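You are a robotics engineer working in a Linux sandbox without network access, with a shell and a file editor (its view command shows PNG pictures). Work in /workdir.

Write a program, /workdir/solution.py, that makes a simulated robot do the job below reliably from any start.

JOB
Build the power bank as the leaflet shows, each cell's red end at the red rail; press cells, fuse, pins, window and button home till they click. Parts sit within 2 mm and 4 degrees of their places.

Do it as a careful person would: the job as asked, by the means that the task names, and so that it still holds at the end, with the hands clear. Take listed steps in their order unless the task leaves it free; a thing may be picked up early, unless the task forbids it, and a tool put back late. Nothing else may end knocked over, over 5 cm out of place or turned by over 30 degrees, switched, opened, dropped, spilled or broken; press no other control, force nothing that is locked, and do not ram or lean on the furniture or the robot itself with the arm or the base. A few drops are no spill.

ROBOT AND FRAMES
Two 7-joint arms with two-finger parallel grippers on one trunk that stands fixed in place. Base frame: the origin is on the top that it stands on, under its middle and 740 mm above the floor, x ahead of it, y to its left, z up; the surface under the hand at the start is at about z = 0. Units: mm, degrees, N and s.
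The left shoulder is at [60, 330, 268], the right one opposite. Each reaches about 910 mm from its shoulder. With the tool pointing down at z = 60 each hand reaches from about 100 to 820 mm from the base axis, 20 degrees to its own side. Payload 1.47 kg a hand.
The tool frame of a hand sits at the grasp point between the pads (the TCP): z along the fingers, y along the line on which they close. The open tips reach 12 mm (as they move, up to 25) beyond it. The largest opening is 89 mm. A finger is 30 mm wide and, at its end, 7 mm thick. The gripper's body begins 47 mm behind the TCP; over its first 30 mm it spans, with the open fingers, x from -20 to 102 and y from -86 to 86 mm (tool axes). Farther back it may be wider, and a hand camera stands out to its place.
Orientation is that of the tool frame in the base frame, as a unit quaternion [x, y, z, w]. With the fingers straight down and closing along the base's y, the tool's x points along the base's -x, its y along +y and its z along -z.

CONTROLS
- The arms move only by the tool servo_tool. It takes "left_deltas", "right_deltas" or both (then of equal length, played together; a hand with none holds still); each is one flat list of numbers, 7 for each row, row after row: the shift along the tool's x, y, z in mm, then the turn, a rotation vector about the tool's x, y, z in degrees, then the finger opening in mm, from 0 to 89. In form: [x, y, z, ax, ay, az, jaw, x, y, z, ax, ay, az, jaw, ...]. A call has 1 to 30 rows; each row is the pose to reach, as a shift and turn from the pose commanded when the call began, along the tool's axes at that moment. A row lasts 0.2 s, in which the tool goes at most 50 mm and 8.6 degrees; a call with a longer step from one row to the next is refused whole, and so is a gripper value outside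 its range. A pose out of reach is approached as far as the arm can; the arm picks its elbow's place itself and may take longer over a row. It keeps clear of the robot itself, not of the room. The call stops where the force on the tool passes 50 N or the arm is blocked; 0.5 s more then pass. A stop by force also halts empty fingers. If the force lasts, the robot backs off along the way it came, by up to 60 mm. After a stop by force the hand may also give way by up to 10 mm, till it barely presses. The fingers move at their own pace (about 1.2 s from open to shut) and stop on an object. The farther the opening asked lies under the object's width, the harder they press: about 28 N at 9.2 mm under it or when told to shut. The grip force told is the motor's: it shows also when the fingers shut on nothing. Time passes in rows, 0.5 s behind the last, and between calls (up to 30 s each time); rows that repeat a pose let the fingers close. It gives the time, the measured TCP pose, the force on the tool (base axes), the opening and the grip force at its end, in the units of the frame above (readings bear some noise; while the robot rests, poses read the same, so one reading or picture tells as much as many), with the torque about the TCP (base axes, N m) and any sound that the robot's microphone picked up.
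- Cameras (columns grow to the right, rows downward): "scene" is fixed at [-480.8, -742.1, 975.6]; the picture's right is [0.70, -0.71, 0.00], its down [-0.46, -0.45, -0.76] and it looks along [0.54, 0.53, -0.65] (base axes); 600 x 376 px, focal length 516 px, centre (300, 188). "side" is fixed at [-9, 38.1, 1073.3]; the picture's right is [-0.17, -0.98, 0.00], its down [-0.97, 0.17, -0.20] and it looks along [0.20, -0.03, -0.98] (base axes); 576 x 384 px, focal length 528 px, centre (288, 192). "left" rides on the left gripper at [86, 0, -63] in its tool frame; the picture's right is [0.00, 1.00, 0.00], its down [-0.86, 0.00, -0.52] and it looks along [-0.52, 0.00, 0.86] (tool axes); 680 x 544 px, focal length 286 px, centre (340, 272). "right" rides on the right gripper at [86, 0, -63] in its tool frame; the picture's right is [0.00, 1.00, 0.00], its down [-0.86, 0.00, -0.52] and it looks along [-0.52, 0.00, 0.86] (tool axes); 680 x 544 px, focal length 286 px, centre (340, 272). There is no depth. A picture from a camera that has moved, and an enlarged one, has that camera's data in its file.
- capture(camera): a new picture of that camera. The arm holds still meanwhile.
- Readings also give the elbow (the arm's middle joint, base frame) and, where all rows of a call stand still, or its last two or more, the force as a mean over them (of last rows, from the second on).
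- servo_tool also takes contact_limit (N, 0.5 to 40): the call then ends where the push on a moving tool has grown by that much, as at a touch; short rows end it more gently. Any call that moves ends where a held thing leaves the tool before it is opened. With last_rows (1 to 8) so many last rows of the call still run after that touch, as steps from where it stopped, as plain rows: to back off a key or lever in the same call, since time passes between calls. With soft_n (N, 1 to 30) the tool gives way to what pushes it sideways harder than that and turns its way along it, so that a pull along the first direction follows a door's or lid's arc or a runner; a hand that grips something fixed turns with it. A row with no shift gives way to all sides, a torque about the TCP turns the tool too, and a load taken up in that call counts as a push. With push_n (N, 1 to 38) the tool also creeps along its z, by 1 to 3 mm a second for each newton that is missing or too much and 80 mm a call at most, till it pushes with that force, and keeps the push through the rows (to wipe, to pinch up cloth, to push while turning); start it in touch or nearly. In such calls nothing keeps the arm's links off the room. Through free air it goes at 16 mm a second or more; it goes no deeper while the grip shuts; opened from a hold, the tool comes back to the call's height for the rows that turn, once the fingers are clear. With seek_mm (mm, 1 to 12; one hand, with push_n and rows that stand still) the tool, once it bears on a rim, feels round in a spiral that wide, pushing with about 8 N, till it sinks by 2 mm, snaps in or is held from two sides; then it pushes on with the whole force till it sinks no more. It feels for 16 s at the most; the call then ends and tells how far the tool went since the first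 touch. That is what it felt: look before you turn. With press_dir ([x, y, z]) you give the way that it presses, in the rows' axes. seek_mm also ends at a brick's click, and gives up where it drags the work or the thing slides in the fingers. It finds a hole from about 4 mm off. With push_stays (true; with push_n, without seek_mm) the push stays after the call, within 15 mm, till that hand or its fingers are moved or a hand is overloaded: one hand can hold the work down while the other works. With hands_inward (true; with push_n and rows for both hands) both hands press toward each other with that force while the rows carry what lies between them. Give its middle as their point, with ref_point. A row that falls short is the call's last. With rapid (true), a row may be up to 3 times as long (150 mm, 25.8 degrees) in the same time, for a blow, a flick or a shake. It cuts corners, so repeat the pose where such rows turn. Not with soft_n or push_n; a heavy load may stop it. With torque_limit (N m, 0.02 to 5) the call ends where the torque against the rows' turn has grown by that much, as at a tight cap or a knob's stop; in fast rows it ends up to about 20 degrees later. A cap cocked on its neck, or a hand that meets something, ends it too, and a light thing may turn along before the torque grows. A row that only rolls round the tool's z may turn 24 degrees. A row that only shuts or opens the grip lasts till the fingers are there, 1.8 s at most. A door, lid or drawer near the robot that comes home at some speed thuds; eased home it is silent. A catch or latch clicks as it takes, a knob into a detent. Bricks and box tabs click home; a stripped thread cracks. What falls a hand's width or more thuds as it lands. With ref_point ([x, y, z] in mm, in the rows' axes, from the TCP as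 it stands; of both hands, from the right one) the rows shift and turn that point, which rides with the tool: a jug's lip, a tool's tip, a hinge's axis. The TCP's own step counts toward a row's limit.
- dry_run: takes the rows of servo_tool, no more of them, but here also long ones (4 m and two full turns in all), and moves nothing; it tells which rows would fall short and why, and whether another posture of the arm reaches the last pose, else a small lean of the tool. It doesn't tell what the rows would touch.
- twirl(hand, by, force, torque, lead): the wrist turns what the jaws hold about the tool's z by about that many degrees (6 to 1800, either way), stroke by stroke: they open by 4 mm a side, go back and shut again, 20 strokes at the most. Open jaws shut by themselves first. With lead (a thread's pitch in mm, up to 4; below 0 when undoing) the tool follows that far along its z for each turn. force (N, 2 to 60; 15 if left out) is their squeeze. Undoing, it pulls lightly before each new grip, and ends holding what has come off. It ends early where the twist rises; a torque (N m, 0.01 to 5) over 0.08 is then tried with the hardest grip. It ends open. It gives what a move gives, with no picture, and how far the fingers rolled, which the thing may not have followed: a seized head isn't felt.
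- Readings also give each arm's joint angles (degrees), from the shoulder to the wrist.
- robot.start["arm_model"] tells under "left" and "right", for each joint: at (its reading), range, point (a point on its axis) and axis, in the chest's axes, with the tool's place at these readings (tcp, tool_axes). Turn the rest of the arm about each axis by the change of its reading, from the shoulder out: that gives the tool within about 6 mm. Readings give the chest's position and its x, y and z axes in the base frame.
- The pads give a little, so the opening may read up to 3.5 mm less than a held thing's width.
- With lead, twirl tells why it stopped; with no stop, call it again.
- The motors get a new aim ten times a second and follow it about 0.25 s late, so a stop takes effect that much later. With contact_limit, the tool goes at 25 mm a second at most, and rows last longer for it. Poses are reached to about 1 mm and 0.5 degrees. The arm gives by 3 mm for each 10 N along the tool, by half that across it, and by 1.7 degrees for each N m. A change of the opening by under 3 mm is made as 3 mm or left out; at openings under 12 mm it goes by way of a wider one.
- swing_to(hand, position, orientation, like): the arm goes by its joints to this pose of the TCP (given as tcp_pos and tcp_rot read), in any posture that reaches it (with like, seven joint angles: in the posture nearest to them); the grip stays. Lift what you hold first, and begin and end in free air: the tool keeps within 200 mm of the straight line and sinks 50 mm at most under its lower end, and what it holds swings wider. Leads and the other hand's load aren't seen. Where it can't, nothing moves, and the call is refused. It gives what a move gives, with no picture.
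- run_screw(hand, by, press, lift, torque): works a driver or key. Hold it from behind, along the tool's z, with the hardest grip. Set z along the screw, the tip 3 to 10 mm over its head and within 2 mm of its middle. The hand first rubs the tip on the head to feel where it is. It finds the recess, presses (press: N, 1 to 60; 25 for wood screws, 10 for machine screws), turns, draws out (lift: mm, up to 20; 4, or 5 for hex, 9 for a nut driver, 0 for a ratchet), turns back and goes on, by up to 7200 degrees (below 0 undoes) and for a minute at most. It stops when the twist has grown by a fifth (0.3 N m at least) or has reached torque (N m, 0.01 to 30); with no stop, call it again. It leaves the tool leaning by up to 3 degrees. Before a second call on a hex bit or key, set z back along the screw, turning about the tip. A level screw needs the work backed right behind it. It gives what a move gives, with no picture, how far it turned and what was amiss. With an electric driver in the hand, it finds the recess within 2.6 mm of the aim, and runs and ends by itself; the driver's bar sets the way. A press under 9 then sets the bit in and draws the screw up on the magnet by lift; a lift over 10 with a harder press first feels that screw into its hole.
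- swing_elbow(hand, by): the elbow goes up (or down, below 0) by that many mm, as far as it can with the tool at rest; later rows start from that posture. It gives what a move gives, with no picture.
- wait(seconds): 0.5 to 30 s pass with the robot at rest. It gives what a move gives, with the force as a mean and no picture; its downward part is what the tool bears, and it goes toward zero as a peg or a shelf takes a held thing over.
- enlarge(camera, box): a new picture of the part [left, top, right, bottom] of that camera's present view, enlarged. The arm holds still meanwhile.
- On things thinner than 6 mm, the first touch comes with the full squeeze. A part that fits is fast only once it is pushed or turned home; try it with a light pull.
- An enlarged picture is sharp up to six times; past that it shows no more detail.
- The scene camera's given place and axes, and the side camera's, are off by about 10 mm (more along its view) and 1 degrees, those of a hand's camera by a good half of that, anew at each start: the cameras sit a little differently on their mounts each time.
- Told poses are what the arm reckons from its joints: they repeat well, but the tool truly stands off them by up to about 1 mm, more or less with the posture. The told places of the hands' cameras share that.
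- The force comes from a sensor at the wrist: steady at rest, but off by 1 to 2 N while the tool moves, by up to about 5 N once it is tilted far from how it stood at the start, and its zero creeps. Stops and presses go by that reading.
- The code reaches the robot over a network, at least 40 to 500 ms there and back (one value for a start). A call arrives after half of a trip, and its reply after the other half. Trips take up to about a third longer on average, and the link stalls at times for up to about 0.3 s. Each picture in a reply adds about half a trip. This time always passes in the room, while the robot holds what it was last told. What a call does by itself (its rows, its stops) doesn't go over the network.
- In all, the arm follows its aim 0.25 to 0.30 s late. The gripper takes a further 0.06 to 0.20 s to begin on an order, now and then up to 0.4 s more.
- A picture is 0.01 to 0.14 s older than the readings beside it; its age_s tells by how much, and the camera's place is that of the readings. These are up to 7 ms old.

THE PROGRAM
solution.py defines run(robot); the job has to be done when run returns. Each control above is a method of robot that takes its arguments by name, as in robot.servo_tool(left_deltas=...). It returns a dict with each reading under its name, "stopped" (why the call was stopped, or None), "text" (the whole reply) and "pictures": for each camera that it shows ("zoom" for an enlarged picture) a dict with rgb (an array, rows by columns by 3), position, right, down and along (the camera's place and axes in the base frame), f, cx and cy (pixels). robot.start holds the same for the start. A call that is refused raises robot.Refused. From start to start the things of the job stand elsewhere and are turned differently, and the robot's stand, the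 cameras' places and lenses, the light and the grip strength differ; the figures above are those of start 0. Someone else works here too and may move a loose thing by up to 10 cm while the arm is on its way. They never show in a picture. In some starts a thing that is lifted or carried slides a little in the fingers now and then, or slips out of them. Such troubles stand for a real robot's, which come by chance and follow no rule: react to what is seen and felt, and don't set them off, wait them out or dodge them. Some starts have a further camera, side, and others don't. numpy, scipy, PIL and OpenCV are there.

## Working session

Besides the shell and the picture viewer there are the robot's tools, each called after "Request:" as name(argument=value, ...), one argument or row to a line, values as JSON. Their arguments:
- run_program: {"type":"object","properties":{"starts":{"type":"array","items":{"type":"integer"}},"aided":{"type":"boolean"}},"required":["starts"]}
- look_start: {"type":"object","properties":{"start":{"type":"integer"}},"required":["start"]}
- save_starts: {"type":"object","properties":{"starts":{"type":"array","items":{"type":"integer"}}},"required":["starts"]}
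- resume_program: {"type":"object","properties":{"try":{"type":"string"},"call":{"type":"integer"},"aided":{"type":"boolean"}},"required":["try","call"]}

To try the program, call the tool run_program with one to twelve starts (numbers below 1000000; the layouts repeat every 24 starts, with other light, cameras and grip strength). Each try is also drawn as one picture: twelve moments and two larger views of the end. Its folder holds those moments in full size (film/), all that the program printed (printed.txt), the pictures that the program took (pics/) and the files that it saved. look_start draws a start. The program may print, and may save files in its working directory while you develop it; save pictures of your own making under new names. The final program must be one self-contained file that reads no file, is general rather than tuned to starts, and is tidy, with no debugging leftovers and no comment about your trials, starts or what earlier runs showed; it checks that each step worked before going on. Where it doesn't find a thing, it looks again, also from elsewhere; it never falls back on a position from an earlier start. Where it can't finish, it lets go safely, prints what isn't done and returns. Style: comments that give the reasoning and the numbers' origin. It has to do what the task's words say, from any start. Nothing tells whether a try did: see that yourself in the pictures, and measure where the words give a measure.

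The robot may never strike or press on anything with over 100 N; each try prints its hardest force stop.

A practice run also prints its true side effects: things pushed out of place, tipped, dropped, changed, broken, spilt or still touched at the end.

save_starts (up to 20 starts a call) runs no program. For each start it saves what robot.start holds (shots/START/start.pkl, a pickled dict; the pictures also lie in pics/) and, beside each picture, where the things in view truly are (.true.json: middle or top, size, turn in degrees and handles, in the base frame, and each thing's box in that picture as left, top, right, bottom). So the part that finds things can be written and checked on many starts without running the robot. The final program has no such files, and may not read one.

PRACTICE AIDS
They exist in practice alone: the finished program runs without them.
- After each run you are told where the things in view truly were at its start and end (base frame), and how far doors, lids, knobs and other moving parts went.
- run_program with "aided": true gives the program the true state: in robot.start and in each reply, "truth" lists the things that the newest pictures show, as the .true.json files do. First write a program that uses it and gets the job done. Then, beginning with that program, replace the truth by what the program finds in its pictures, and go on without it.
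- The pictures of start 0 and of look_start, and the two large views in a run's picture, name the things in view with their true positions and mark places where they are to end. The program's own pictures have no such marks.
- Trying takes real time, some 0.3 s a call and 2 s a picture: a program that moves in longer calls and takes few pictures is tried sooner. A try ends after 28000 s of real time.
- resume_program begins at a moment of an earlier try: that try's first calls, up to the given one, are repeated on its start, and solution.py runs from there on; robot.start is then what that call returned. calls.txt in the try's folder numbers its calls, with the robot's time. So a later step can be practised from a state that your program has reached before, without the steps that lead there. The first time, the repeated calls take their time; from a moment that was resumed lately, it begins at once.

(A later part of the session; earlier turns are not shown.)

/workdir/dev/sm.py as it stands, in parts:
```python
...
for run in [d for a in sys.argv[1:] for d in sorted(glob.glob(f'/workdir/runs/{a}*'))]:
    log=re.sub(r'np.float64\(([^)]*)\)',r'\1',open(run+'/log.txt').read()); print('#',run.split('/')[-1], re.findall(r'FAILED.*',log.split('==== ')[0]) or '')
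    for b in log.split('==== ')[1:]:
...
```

```bash
cd /workdir; awk '/==== 0/,/==== 1 /' runs/039_start40/log.txt | grep -v "^   dry\|^settle\|push\|^  not" | sed 's/np.float64//g' | cut -c1-230; echo; awk '/==== 0/,/==== 1 /' runs/039_start25/log.txt | grep -v "^   dry\|^settle\|push\|^  not" | sed 's/np.float64//g' | cut -c1-200 | head -30
```

```text
==== 0 board call 75 clock 105 real 171 cpu 44 rss 267
inspect board 0.7 [165.34 326.24   6.3 ] [163.86 326.74   7.35] up [0. 0. 1.]
plan [(156.9, 'left', 26.0, 2), (157.6, 'right', 26.0, 2), (158.0, 'left', 26.0, 2), (160.0, 'left', 26.0, 2), (169.1, 'left', 28.0, 2)] picks 6 {'left': 14, 'right': 8}
grasp left 26.0 [18.88  0.05 29.17] [-0.52 -0.   -0.85] ROUGH foot [2.88]
hover board 0.84 [-0.51  0.12 -0.31 -0.04 -0.14 -0.12] lean 31.0 p024
approach [-0.81  0.07  0.28] #88 158.2 left [166.1, 326.7, 42.1] F [-0.6, 0.9, 0.0] gap 32.0 0.0 
approach [ 0.25 -0.1  -5.07] #89 159.7 left [164.5, 326.9, 37.4] F [-0.3, 1.2, 0.6] gap 32.0 0.1 ["stopped in row 4 (left hand): the force on the tool changed by as much as was asked; the commanded pose now lies on the row's line,
FAILED the fingers met something at the board 90
fallen board [163.32 326.87   7.03] [(0.63, [164.0, 327.0, 7.0], np.True_), (0.63, [164.0, 326.0, 7.0], np.True_), (0.63, [164.0, 326.0, 7.0], np.True_), (0.27, [176.0, 325.0, 11.0], np.True_)] p029
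inspect board 0.69 [163.32 326.87   7.03] [163.95 326.73   7.33] up [0. 0. 1.]
plan [(160.7, 'left', 26.0, 2)] picks 1 {'left': 14, 'right': 8}
grasp left 26.0 [18.76 -0.88 29.23] [-0.5   0.11 -0.86] ROUGH foot [2.13]
hover board 0.82 [-0.82  0.12 -0.28 -0.07 -0.15 -0.2 ] lean 31.0 p031
approach [-0.07 -0.01  0.09] #127 217.2 left [165.9, 330.5, 41.8] F [-0.2, 1.2, 0.4] gap 31.7 0.0 
approach [ 0.67  0.55 -3.05] #128 218.9 left [163.0, 329.3, 35.4] F [-0.3, 1.0, 0.8] gap 31.7 0.0 ["stopped in row 4 (left hand): the force on the tool changed by as much as was asked; the commanded pose now lies on the row's line
FAILED the fingers met something at the board 129
inspect board 0.79 [163.11 326.86   7.05] [164.15 326.33   7.28] up [0. 0. 1.]
plan [(165.5, 'left', 26.0, 2), (169.7, 'left', 28.0, 2), (175.5, 'left', 28.0, 2), (176.6, 'left', 28.0, 2), (190.6, 'left', 28.0, 2)] picks 7 {'left': 14, 'right': 8}
grasp left 26.0 [18.62 -1.2  29.25] [-0.48  0.13 -0.87] ROUGH foot [1.74]
hover board 0.84 [-1.04  0.76 -0.18 -0.19 -0.17  0.07] lean 30.0 p038
   !! would meet 178 [('left', [110.7, 72.6, -98.4, 168.9, 57.2, 95.8, -59.9], array([11.])), ('right', [44.7, -34.7, -70.0, 120.0, -24.7, 79.9, -132.1], array([67.]))] 0
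approach [ 0.02  0.12 -4.35] #178 282.0 left [167.5, 331.9, 45.6] F [-0.4, 1.5, 0.2] gap 32.4 0.1 ["left hand out of reach, approached as far as the arm can: row 7 (row 7: the arm would meet the robot's body; short by 5.0 mm and 0
FAILED the fingers met something at the board 179
gone lid [ 310.38 -312.44   17.07]
inspect board 0.72 [163.09 327.12   7.1 ] [163.91 326.86   7.22] up [0. 0. 1.]
plan [(166.2, 'left', 28.0, 2), (172.3, 'left', 30.0, 2), (189.5, 'left', 30.0, 2)] picks 3 {'left': 14, 'right': 8}
grasp left 28.0 [17.34 -2.04 29.03] [-0.47  0.18 -0.86] ROUGH foot [1.82]
hover board 0.84 [-0.79 -0.06 -0.34 -0.2  -0.16  0.03] lean 30.0 p045
approach [-0.24  0.31 -0.03] #217 330.0 left [166.1, 332.0, 40.9] F [-0.3, 1.3, 0.1] gap 33.7 0.0 
approach [ 0.03  0.35 -1.7 ] #218 331.7 left [162.2, 330.8, 33.4] F [-1.1, 1.1, 1.8] gap 34.0 0.3 ["stopped in row 4 (left hand): the force on the tool changed by as much as was asked; the commanded pose now lies on the row's line
closed #219 332.9 left [162.8, 330.4, 34.5] F [-1.1, -0.2, 4.8] gap 27.5 28.2 
   !! would meet 220 [('left', [110.0, 67.3, -97.4, 170.3, 58.3, 91.2, -62.2], array([9.])), ('right', [44.5, -34.3, -69.8, 120.2, -24.4, 79.8, -119.4], array([67.]))] 0
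   !! would meet 221 [('left', [110.0, 67.3, -97.4, 170.3, 58.3, 91.2, -62.2], array([9.])), ('right', [44.5, -34.3, -69.8, 120.2, -24.4, 79.8, -119.4], array([67.]))] 0
put down board 68 [(30, [323.0, -67.0, 34.0]), (30, [323.0, 3.0, 34.0]), (31, [316.0, -69.0, 34.0])]
   !! would meet 222 [('left', [110.0, 67.3, -97.4, 170.3, 58.3, 91.2, -62.2], array([9.])), ('right', [44.5, -34.3, -69.8, 120.2, -24.4, 79.8, -119.4], array([67.]))] 0
approach [-0.11  0.28 -1.39] #225 347.5 left [323.5, -67.5, 35.0] F [-0.2, 0.5, 0.0] gap 27.5 27.8 ["stopped in row 10 (left hand): the force on the tool changed by as much as was asked; the commanded pose now lies on the row's li
let go #226 348.5 left [323.5, -67.5, 35.0] F [-0.6, 0.5, -0.6] gap 34.0 0.2 
inspect board 0.79 [320.26 -70.5    8.55] [321.09 -70.71   7.16] up [0. 0. 1.]
plan [(19.4, 'left', 32.0, 10), (19.5, 'left', 32.0, 10), (20.7, 'left', 32.0, 10), (21.9, 'left', 32.0, 10), (22.8, 'right', 32.0, 10)] picks 43 {'left': 14, 'right': 8}
grasp left 32.0 [-8.26  0.   33.93] [ 0.26 -0.   -0.97]  foot [214.07]
hover board 0.79 [-0.75  0.01 -0.58  0.08 -0.05  0.02] lean 15.0 p048
approach [-0.23  0.14  0.19] #240 368.8 left [323.1, -69.0, 42.4] F [-0.7, 0.5, 0.2] gap 38.3 0.0 
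approach [-0.54 -0.17 -0.3 ] #241 370.1 left [321.6, -70.2, 34.1] F [-0.4, 0.6, -0.1] gap 38.3 0.0 
closed #242 371.3 left [321.2, -70.5, 34.0] F [-0.2, 0.5, 0.6] gap 32.0 28.4 
proceed install 7.9
hold board 0.71 [-0.44 -0.72  0.4 ] or 0.71 [-0.19 -1.05  0.26] gap 32.0 p049
case  0.21 [ 8.87  9.91 -0.15 -2.15] p049
FAILED the case is not where it was 246
put down board 72 [(22, [320.0, -139.0, 34.0]), (22, [320.0, 1.0, 34.0]), (22, [320.0, 0.0, 34.0])]
approach [0.48 0.53 0.01] #248 386.1 left [319.3, -139.9, 34.1] F [-0.6, 0.2, 0.7] gap 32.0 27.5 ["stopped in row 10 (left hand): the force on the tool changed by as much as was asked; the commanded pose now lies on the row's line
let go #249 387.7 left [319.3, -139.8, 34.1] F [-0.5, 0.2, 0.2] gap 38.0 0.0 
gone case [220.47 -75.44  12.03]
gone parts tray [257.71 185.75   6.41]
gone lid tray [ 259.24 -312.33    4.99]
gone cell [314.93 167.05  13.71]
gone cell [314.05 203.35  13.48]
gone cell [315.57 131.31  12.74]
gone cell [315.26  94.88  12.89]
gone cell [314.54 239.87  12.87]
gone pin [168.33 117.69   9.29]
gone pin [205.68 262.12   9.32]
gone pin [378.35 255.28   9.58]
gone fuse [146.28  42.26   1.55]
gone window [187.01  94.72   8.03]
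found case 0.81 [ 230.21 -110.8    11.56]
found parts tray 0.49 [268.   128.61   6.99]
found lid tray 0.76 [ 259.25 -325.53    3.29]
found lid 0.85 [ 311.5  -323.46   17.11]
found cell 0.8 [329.83  82.33  12.71]
found cell 0.8 [320.53 154.24  13.68]
found cell 0.78 [316.17 190.7   13.85]
found cell 0.74 [325.49 118.05  13.29]
found cell 0.66 [334.35  46.57  12.89]
found pin 0.92 [425.3  205.3    6.86]
found pin 0.87 [184.81  52.74   9.59]
found pin 0.83 [237.72 164.51   8.33]
found fuse 0.86 [146.45  24.02   1.54]
found window 0.74 [208.26  30.51   8.35]
inspect board 0.84 [ 319.43 -140.4     7.16] [ 319.99 -141.2     7.34] up [ 0. -0.  1.]
plan [(18.7, 'left', 32.0, 10), (19.6, 'left', 32.0, 10), (19.9, 'left', 32.0, 10), (22.7, 'left', 32.0, 2), (22.8, 'right', 32.0, 10)] picks 44 {'left': 12, 'right': 7}
grasp left 32.0 [-8.26  0.   33.93] [ 0.26 -0.   -0.97]  foot [190.08]
hover board 0.73 [-0.11  1.11 -0.34 -0.02  0.09  0.11] lean 15.0 p056
approach [-0.14  0.26  0.33] #291 455.6 left [319.7, -136.9, 42.7] F [-0.8, 0.6, 0.4] gap 37.6 0.1 
approach [-0.3   0.54 -0.74] #292 456.8 left [319.4, -138.8, 35.0] F [-0.4, 0.4, 0.6] gap 37.6 0.0 
closed #293 458.1 left [319.4, -138.8, 35.1] F [-0.5, 0.5, 1.0] gap 32.0 28.0 
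proceed install 8.2
hold board 0.69 [ 0.04 -0.42 -0.11] or 0.68 [ 0.23 -0.65 -0.32] gap 32.0 p057
case  0.8 [3.85 2.55 0.02 0.45] p057
approach [-0.06 -0.33  0.03] #302 469.2 left [216.8, -175.2, 54.3] F [-0.5, 0.0, 0.2] gap 32.0 27.6 
hold board 0.77 [ 0.22 -0.21  0.09] or 0.76 [ 0.39 -0.3   0.62] gap 32.0 p058
case near 0.63 [ 0.02 -0.13  0.06  0.01] p058
approach [ 0.37  0.18 -0.26] #305 471.9 left [216.5, -175.6, 41.0] F [-0.7, 0.2, 0.5] gap 32.0 27.7 
set board nudge (0, 0) drop 3.5 over [ 0.44 -0.16  3.85]
let go #306 473.1 left [216.4, -175.5, 40.9] F [-0.5, 0.2, 0.3] gap 38.0 0.0 
case  0.78 [-0.09  0.22  0.09 -0.09] p059
home board 0.82 [ 0.32 -0.43  0.25  0.39  0.24 -0.22] p059
==== 1 torch call 309 clock 476 real 410 cpu 124 rss 288

==== 0 board call 72 clock 102 real 162 cpu 42 rss 266
inspect case 0.86 [ 196.92 -122.18   12.27] [ 197.1  -121.97   12.31] up [0. 0. 1.]
move case 17 -25 [60.  0.  0.] 0
plan [(7.8, 'left', 82.0, 10), (8.2, 'left', 82.0, 10), (9.9, 'left', 82.0, 10), (10.6, 'left', 82.0, 10), (11.8, 'left', 82.0, 2)] picks 22 {}
grasp left 82.0 [ 0.    0.   17.52] [ 0. -0. -1.]  foot [91.23]
hover case 0.79 [-0.17  0.12 -0.14  0.03  0.04 -0.02] lean 0.0 p024
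approach [-0.22  0.16 -0.01] #83 153.4 left [196.7, -122.0, 26.2] F [-0.4, 0.3, 0.1] gap 88.7 0.0 
approach [-0.18  0.47 -0.31] #84 154.8 left [196.7, -122.3, 17.5] F [-0.6, 0.0, 0.2] gap 88.7 0.1 
closed #85 156.5 left [197.0, -122.3, 17.6] F [-1.1, 0.1, 0.1] gap 82.1 23.5 
approach [ 0.17  0.28 -0.25] #87 160.6 left [257.0, -122.5, 17.7] F [-0.8, -0.1, -0.1] gap 82.1 23.6 
let go #88 161.6 left [257.0, -122.5, 17.8] F [-0.5, 0.0, 0.1] gap 88.4 0.1 
inspect case 0.83 [ 257.22 -122.52   12.37] [ 257.34 -121.56   12.12] up [-0.  0.  1.]
inspect board 0.81 [169.64 393.89   7.15] [170.41 392.91   7.29] up [-0.  0.  1.]
plan [(98.8, 'right', 26.0, 2), (99.6, 'right', 26.0, 2), (101.3, 'left', 26.0, 2), (101.4, 'left', 26.0, 2), (107.5, 'left', 26.0, 2)] picks 8 {'left': 11, 'right': 11}
grasp right 26.0 [ 2.12  0.   34.48] [-0.5   0.   -0.87]  foot [11.35]
hover board 0.77 [-0.07  0.31 -0.45  0.08 -0.02 -0.07] lean 30.0 p028
approach [-0.37  0.29  0.32] #106 192.0 right [185.3, 380.8, 37.9] F [-0.3, 0.2, 1.0] gap 31.9 0.0 
approach [0.28 0.24 0.03] #107 193.6 right [181.9, 383.6, 29.0] F [-0.2, 0.1, 1.1] gap 31.9 0.1 
closed #108 195.1 right [181.8, 383.7, 28.9] F [-0.2, 0.0, 1.1] gap 0.0 19.4 
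FAILED the right hand missed the board 109
gone board [170.33 393.21   6.84]
found board 0.48 [225.95 343.07   7.64]
inspect board 0.71 [225.95 343.07   7.64] [225.84 342.97   7.36] up [-0.  0.  1.]
plan [(25.4, 'right', 32.0, 10), (29.4, 'right', 32.0, 2), (33.8, 'right', 32.0, 10), (36.1, 'right', 32.0, 2), (37.8, 'right', 32.0, 2)] picks 16 {'left': 11, 'right': 11}
grasp right 32.0 [ 3.    0.   33.82] [ 0.  0. -1.]  foot [30.2]
hover board 0.73 [ 0.52 -0.82 -0.66 -0.03  0.05 -0.06] lean 0.0 p035
approach [-0.41  0.17  0.07] #152 250.1 right [224.4, 339.4, 41.9] F [0.1, 0.5, 0.4] gap 38.0 0.1 
approach [-0.19  0.12 -0.13] #153 251.3 right [224.5, 339.6, 33.1] F [0.0, 0.5, 0.5] gap 38.0 0.1 
closed #154 252.8 right [224.8, 340.2, 33.8] F [0.4, 0.8, 1.9] gap 31.9 23.3 
proceed install 12.3
```

```bash
cd /workdir; cat dev/shapes.py; cat dev/mo.py
```

```text
#IMPORTS
from arm import *
#END

# The things' shapes in mm, measured in close pictures. Each frame is the case's once the part is at its place: x towards
# the fuse holder, y towards the red rail, z up.
SIDES = (-1, 1)
BAYS = -72.05 + 22.2 * np.arange(6)
CORNERS = [(96.5 * a, 28.0 * b) for a in SIDES for b in SIDES]


def mark(x, y, z, colour, weight=1.0):
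    """A patch or an opening in a level face."""
    return box(x, y, (z, z + 0.04), colour, weight=weight)


def hole(radius, at, z, colour='edge', weight=1.0):
    return rod(radius, (z, z + 0.04), colour, at=at, weight=weight)


CASE = ([box((-86, 86), (-41, 41), (0, 3)), box((-84.6, 51.5), (33.2, 37.6), (3, 18), 'red', bevel=0.5),
         box((-84.6, 51.5), (-37.6, -33.2), (3, 18), bevel=0.5), box((81.4, 84.6), (-36, 36), (3, 14), bevel=0.5),
         box((52, 54.2), (-35.5, 35.8), (3, 9)), box((55, 81), (2.7, 13.3), (3, 10.9)),
         box((55, 81), (2.7, 13.3), (10.9, 11), 'white', corner=1), mark((60.5, 75.5), (7.07, 8.93), 11, 'edge')]
        + [box((54.2, 81.4), y, (3, 9)) for y in ((-35.5, -33.5), (-0.2, 1.8), (13.9, 15.9), (33.8, 35.8))]
        + [box((86 * a, 104 * a), (-41, 41), (0, 12), 'grey', bevel=0.3, corner=3) for a in SIDES]
        + [box((-86, 86), (38 * a, 41 * a), (0, 12), 'grey', bevel=0.3, weight=0.3) for a in SIDES]
        + [hole(2.87, at, 12, 'black') for at in CORNERS]
        + [box((x - 1.5, x + 1.5), (-33.2, 33.2), (3, 12), bevel=0.4) for x in np.r_[BAYS - 11.1, BAYS[-1] + 11.1]]
        + [box((x - 1.4, x + 1.4), (y - 1.4, y + 1.4), (12, 25)) for x in (-83.15, 50.05) for y in (-27.9, -12.1, 12.1, 27.9)]
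        + [mark((x - a, x + a), (y - b, y + b), 3, 'white') for x in BAYS
           for y, a, b in ((21.85, 5.93, 1.33), (21.85, 1.33, 5.93), (-18.5, 3.28, 1.55))])
LID = ([box((-87.9, 87.9), (-41, 41), (0, 18), 'grey', bevel=0.5, corner=3),
        box((-47.6, 7.6), (-6.5, 6.5), (17, 27.3), 'edge', bevel=0.8, corner=1.5),
        mark((60, 75.9), (-25.75, -9.8), 18, 'edge', 2), hole(3.2, (67.9, 18.05), 18, weight=2)]
       + [box((84 * a, 104 * a), (-41, 41), (0, 3.5), 'grey', bevel=0.3, corner=3) for a in SIDES]
       + [hole(3.3, at, 3.5) for at in CORNERS])
BOARD = ([box((-13, 13), (-16, 16), (0, 8.9), 'pcb', bevel=0.3), box((-9, 9), (-8, 6), (8, 15), 'black', bevel=0.2),
          box((-12, -4), (8, 15.8), (8, 15.1), 'grey', bevel=0.7)]
         + [box((0.75 * a, 12.2 * a), (-15.9, -8.1), (8, 15), 'metal', bevel=0.15) for a in SIDES])
TORCH = [box((-13, 13), (-8, 7), (0, 15), 'edge', bevel=0.9), box((-9.5, 9.5), (6, 8), (2, 14.8), 'edge', bevel=0.6, weight=0.5),
         box((-9, 9), (3, 7.8), (14.7, 15.05), 'yellow', weight=2)]
FUSE = ([box((-9.4, 9.4), (-2.6, 2.6), (0, 12.15), 'yellow', bevel=0.55)]
        + [box((2.1 * a, 7.1 * a), (-0.3, 0.3), (-6.35, 0.5), 'edge', weight=1.5) for a in SIDES])
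CELL = [rod(9, (-32.2, 22.2), 'green', (0.7, 0)), rod(9, (22.2, 32.2), 'red', (0, 0.7), weight=1.5)]
PAD = [box((-67, 67), (-6, 6), (0, 4.9)), box((-66.8, 66.8), (-5.8, 5.8), (4.9, 5), 'white', longest=30)]    # its flanks lie in the shade
PIN = [rod(6.8, (0, 13.05), 'orange', (0, 1.3)), rod(2.5, (-12, 1), 'orange', (1, 0), weight=1.5)]
WINDOW = [box((-11.9, 11.9), (-11.9, 11.9), (0, 6.3), 'metal', bevel=0.7), mark((-8.9, 8.9), (-8.9, 8.9), 6.5, 'glass', 2),
          box((-7.6, 7.6), (-7.6, 7.6), (-3, 0.5))]
BUTTON = [rod(7.4, (0, 7.9), 'red', (0, 1)), rod(2.95, (-5, 1), 'red', (1.1, 0), weight=1.5), hole(6.4, (0, 0), 7.9, weight=0.5)]


def tray(a, b):
    """A tray with these half sides: its floor is 4 mm high, its rim 9."""
    return ([box((-a, a), (-b, b), (0, 4), corner=6)]
            + [box((s * (a - 3), s * a), (5 - b, b - 5), (0, 9), 'edge', weight=0.3) for s in SIDES]
            + [box((5 - a, a - 5), (s * (b - 3), s * b), (0, 9), 'edge', weight=0.3) for s in SIDES])


def stand(x, y, a, b, top):
    """A white stand on a tray; only its top is bright enough to go by."""
    return [box((x - a, x + a), (y - b, y + b), (4, top - 0.1)), box((x - a, x + a), (y - b, y + b), (top - 0.1, top), 'white', corner=min(a, b) / 4)]


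PARTS_TRAY = tray(115, 125) + sum([stand(-71.5, -45 + 45 * k, 10, 10, 16) for k in range(4)]
                                  + [stand(-71.5, -90, 13, 13, 9), stand(-19.5, -90, 12, 12, 9), stand(-19.5, -35, 12, 12, 12)]
                                  + [stand(55.5 + 22 * a, -89 + 36 * k + 9 * b, 4, 1.5, 9) for k in range(6) for a in SIDES for b in SIDES], [])
LID_TRAY = tray(113, 112) + sum([stand(x, 40 * a, 12, 3, 11) for x in (-75, -30) for a in SIDES], [])
ARM_FEET = [([rod(66, (0, 14)), rod(52, (0, 90))], shift(*foot)) for foot in FEET] + [([rod(60, (0, 90))], np.eye(4))]    # and the mast's
WALL = [([box((0, 600), (SIDE_WALL_Y - 16, 600), (0, 600))], np.eye(4))]           # with the margin that the arms keep


def slope(z, front, depth, colour=None):
    """A piece of the leaflet, which is 420 mm wide and leans back from its foot at x = 0."""
    return Solid([(front + LEAFLET_LEAN * h + d, y, h) for h in z for d in (0, depth) for y in (-210, 210)], colour)


LEAFLET_FOOT = [slope((0, 60), 0, 1, 'white'), slope((50, 90), -2, 1)]           # the second hides the first one's upper edge
LEAFLET = [slope((0, 160), -3, 30)]                                  # its place is known to about 3 mm


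def tongue(half, y, z, corner):
    """A black plate whose two corners at the far end are rounded."""
    rim = [(half - corner + corner * np.cos(a), z[1] - corner + corner * np.sin(a)) for a in np.linspace(0, np.pi / 2, 4)]
    return Solid(np.array([(s * x, v, w) for x, w in [*rim, (half, z[0])] for s in SIDES for v in y]), 'black')


@functools.lru_cache(None)
def fingers(gap):
    """The fingers at this opening, in the tool frame: pad, plate, rib and the linkage behind them."""
    tip, half = tip_reach(gap), gap / 2 + 0.15
    return [solid for a in SIDES for solid in (
        tongue(14.7, (a * half, a * (half + 3)), (tip - 37.5, tip - 1.2), 2.9),
        tongue(16, (a * (half + 2), a * (half + 6.9)), (tip - 39.8, tip), 3.8),
        tongue(7.8, (a * (half + 6), a * (half + 13.9)), (tip - 45, tip - 7.9), 5.5),
        box((-17, 19), (a * (half + 2), a * (half + 24)), (tip - 75, tip - 37)))]
# mo.py run pattern [cols] : montage of kept pictures
import sys,glob,cv2,numpy as np
fs=[f for p in sys.argv[2].split(',') for f in sorted(glob.glob(f'/workdir/runs/{sys.argv[1]}/p*{p}*.png'))]
cols=int(sys.argv[3]) if len(sys.argv)>3 else 4
w=1360//cols; h=w*4//5; W=np.zeros((-(-len(fs)//cols)*h,cols*w,3),np.uint8)
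for k,f in enumerate(fs):
    im=cv2.resize(cv2.imread(f),(w,h),interpolation=cv2.INTER_AREA); cv2.putText(im,f.split('/')[-1][1:-4],(3,12),0,.45,(0,255,255),1); W[k//cols*h:k//cols*h+h,k%cols*w:k%cols*w+w]=im
cv2.imwrite('/tmp/a.png',W)
```

```bash
cd /workdir; sed -n 215,227p runs/039_start40/calls.txt | cut -c1-420; ls runs/039_start40/film; python3 dev/mo.py 039_start40 022,023,024,045,046,047,048,049 4
```

```text
215 325.8 s enlarge
216 327.2 s servo_tool
217 330.0 s servo_tool
218 331.7 s servo_tool
219 332.9 s servo_tool
220 333.7 s servo_tool
221 334.6 s servo_tool
222 339.5 s servo_tool
223 339.6 s dry_run
224 343.6 s servo_tool
225 347.5 s servo_tool
226 348.5 s servo_tool
227 349.7 s servo_tool
00_0s.png
01_51s.png
02_88s.png
03_187s.png
04_313s.png
05_431s.png
06_664s.png
07_864s.png
08_1066s.png
09_1314s.png
10_1536s.png
11_1854s.png
```

View /tmp/a.png

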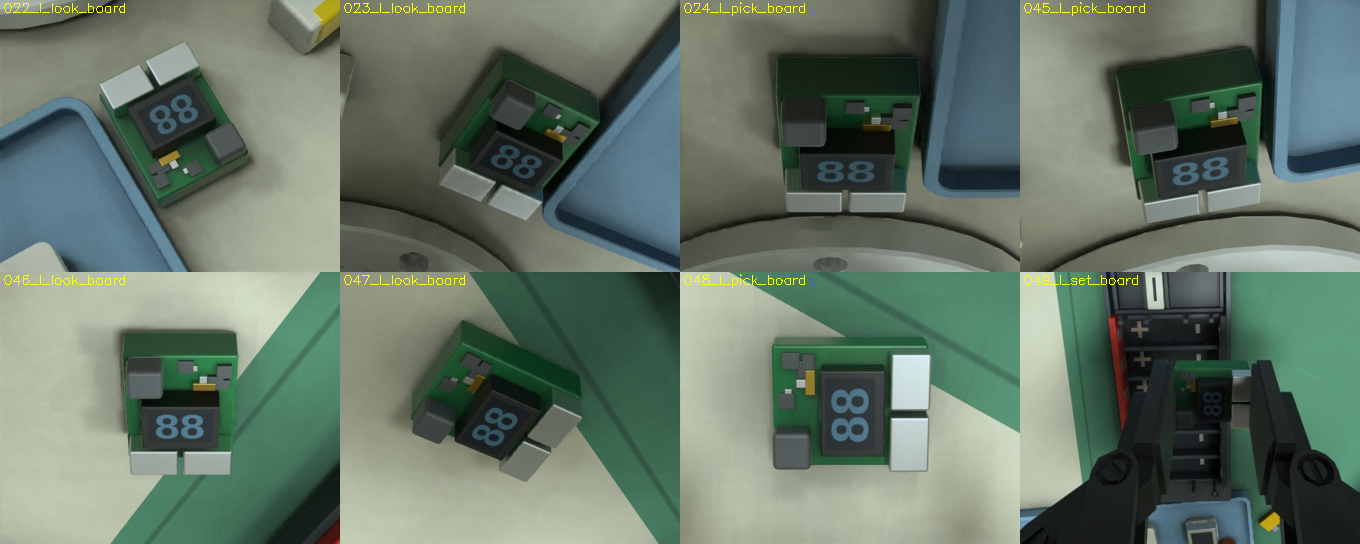

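View /workdir/runs/039_start40/film.png

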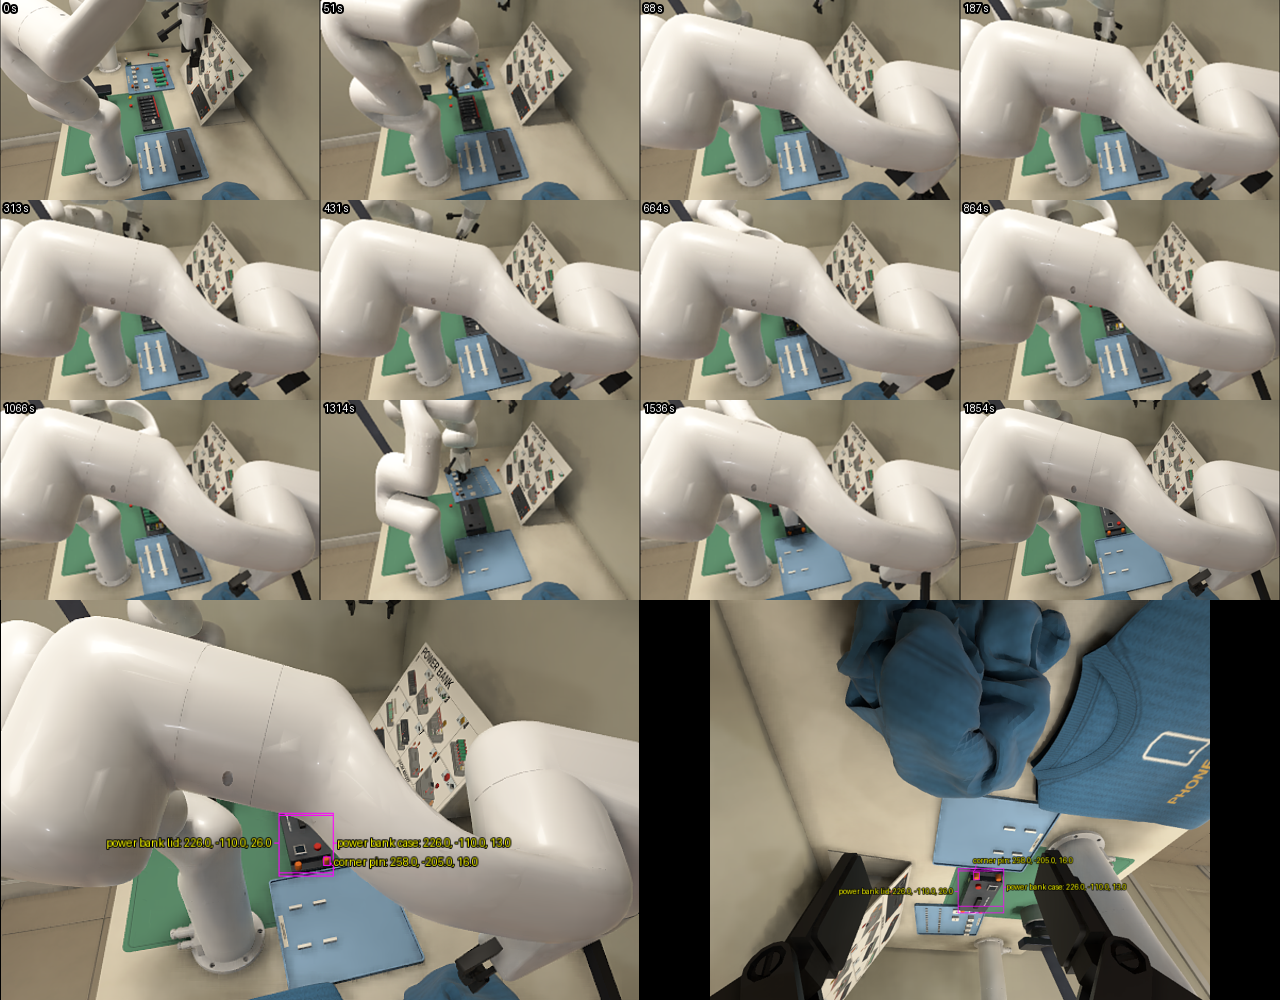

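```bash
cd /workdir; python3 - <<'EOF'
import cv2,glob,numpy as np
fs=[f for s in (61,43,28) for f in sorted(glob.glob(f'runs/039_start{s}/p*look_fuse.png'))[:1]]
cv2.imwrite('/tmp/a.png',np.hstack([cv2.resize(cv2.imread(f),(453,362),interpolation=cv2.INTER_AREA) for f in fs]))
EOF
grep -n "def gaps" -A28 dev/vis.py; cat dev/dry.py
```

```text
49:def gaps(points, things, most):
50-    """For sets of points (sets, points, 3): how near each set comes to each piece of these (solids, pose) that any
51-    comes nearer than most. Below 0 is inside."""
52-    found = [np.full(len(points), float(most))]
53-    low, high = points.min(axis=0), points.max(axis=0)
54-    centres, spread = (low + high) / 2, np.linalg.norm(high - low, axis=1, keepdims=True) / 2
55-    for solids, T in things:
56-        local = apply(inv(T), centres)[:, None]
57-        outside = np.maximum(np.maximum([s.low for s in solids] - local, local - [s.high for s in solids]), 0)
58-        near = np.linalg.norm(outside, axis=2) < spread + 1.5 * most
59-        for k in np.nonzero(near.any(axis=0))[0]:
60-            planes = (solids[k].planes @ inv(T)).astype(np.float32)
61-            these = points[:, near[:, k]].astype(np.float32).reshape(-1, 3)
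62-            gap = (planes[:, :3] @ these.T + planes[:, 3:]).max(axis=0).reshape(len(points), -1).min(axis=1)
63-            found.append(np.minimum(gap, most))
64-    return np.array(found)
65-
66-
67-def box(x, y, z, colour=None, bevel=0.0, corner=0.0, weight=1.0, longest=np.inf):
68-    """A box between these bounds; bevel cuts all its edges, corner rounds the upright ones."""
69-    middle, half = np.mean([x, y, z], axis=1), np.abs(np.diff([x, y, z])[:, 0]) / 2
70-    signs = np.array([(a, b, c) for a in (-1, 1) for b in (-1, 1) for c in (-1, 1)])
71-    if corner:
72-        cuts = [(corner - (corner - b) * np.cos(a), corner - (corner - b) * np.sin(a), bevel - b)
73-                for a in np.linspace(0, np.pi / 2, 4) for b in {0.0, bevel}]
74-    else:
75-        cuts = bevel * (1 - np.eye(3))
76-    return Solid(np.vstack([middle + signs * (half - cut) for cut in cuts]), colour, weight, longest)
77-
import sys,os,time,traceback,re
from fake import *
def one(n):
    d=f'/tmp/dry/{n}'; os.makedirs(d,exist_ok=True); os.chdir(d)
    g={}; exec(compile(open(os.environ.get('SOL','/workdir/solution.py')).read(),'/workdir/solution.py','exec'),g)
    robot=Fake(n); J=g['Job']; H=g['Hand']
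    class P:
        screens=property(lambda s:[1,2])
    J.check_hold=J.sight_case=J.hover=lambda *a,**k:None; J.at_home=lambda *a:1; P.name='p000'
    g['match']=lambda solids,poses,*a,**k:[(1,poses[0])]; P.T=np.eye(4); g['fit']=lambda solids,T,*a,**k:(T,1.0); g['agreement']=lambda *a,**k:[0.9]; H.picture=lambda h,*a:(lambda p:(setattr(p,'eye',(h.T@h.mount)[:3,3]),p)[1])(P())
    def survey(s,stray=0,wanted=None):
        if s.seats or s.case.local is not None: return
        s.leaflet=pickle.load(open(f'/workdir/dev/found/leaf{n}.pkl','rb'))
        for t,(name,T) in zip(s.things,pickle.load(open(f'/workdir/dev/found/{n}.pkl','rb'))):
            low=apply(T,t.points)[:,2].min(); t.put(T)
            if 'tray' in name or name=='case': t.put(t.levelled(T,0)); continue
            on=np.isfinite(g['depth_to']([(x.solids,x.T) for x in s.trays],t.place+100*EZ,-EZ[None])[0])
            lv=min([l for l in t.levels if (l>0)==on] or t.levels,key=lambda l:abs(l-low))
            if name=='pad': lv=11
            F=t.levelled(T,lv)
            if angle_between(F,T)>(8 if name in('pin','button') else 12): F=shift(z=max(0,-low))@T
            t.put(F)
    J.calibrate=lambda s:[h.park() for h in s.rig.arms]; J.survey=survey
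    def inspect(s,part): s.close_ups(part.place,max(part.radius+10,42))
    J.inspect=inspect
    co=J.close_on; W=[0]
    def close_on(s,part,hand,width,local,rough=False): W[0]=width; co(s,part,hand,width,local,rough); W[0]=0
    J.close_on=close_on
    st=robot.servo_tool; held={}
    def servo(**k):
        r=st(**k)
        for h in('left','right'):
            if h+'_deltas' in k:
                j=k[h+'_deltas'][6]
                if W[0] and j<W[0]: held[h]=W[0]
                if j>held.get(h,0): held[h]=0
                r[h+'_finger_gap']=max(j,held.get(h,0)-0.5)
        r['text']='heard: snap' if r['left_finger_gap']==0 or r['right_finger_gap']==0 else ''; return r
    robot.servo_tool=servo
    sw=robot.swing_to; ns=[0]
    def swing(**k): ns[0]+=1; return sw(**k)
    robot.swing_to=swing
    g['builtins']=type('B',(),{'print':staticmethod(lambda *a,**k:print(*a,**k) if 'file' in k else 0)})
    t0=time.time(); g['run'](robot); log=open('log.txt').read()
    out=''
    for block in log.split('==== ')[1:]:
        name=block.split()[1]; pl=re.findall(r"plan \[\(([\d.]+), '(.)",block); pr=re.findall(r'proceed (.)',block)+['R']*block.count('ROUGH')+['D']*block.count('\ndrag ')+['C']*block.count('\nmove case')+['P']*block.count('PARK OFF')+['N']*block.count('NOWAY')
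        out+=name[:3]+':'+''.join(f'{h}{float(c):.0f}' for c,h in pl)+''.join(pr).replace('i','')+('!' if 'FAILED' in block else '')+' '
    err=re.findall(r'\n(\w*(?:Error|Failed|NoWay).*)',log)
    print(n,out,err or '','swings',ns[0],'dry',log.count('   dry '),'t',round(time.time()-t0),set(re.findall('FAILED (.*)',log)) or '',flush=True)
if __name__=='__main__':
    from multiprocessing import Pool
    with Pool(2,maxtasksperchild=1) as p: p.map(one,[int(a) for a in sys.argv[1:]],1)
```

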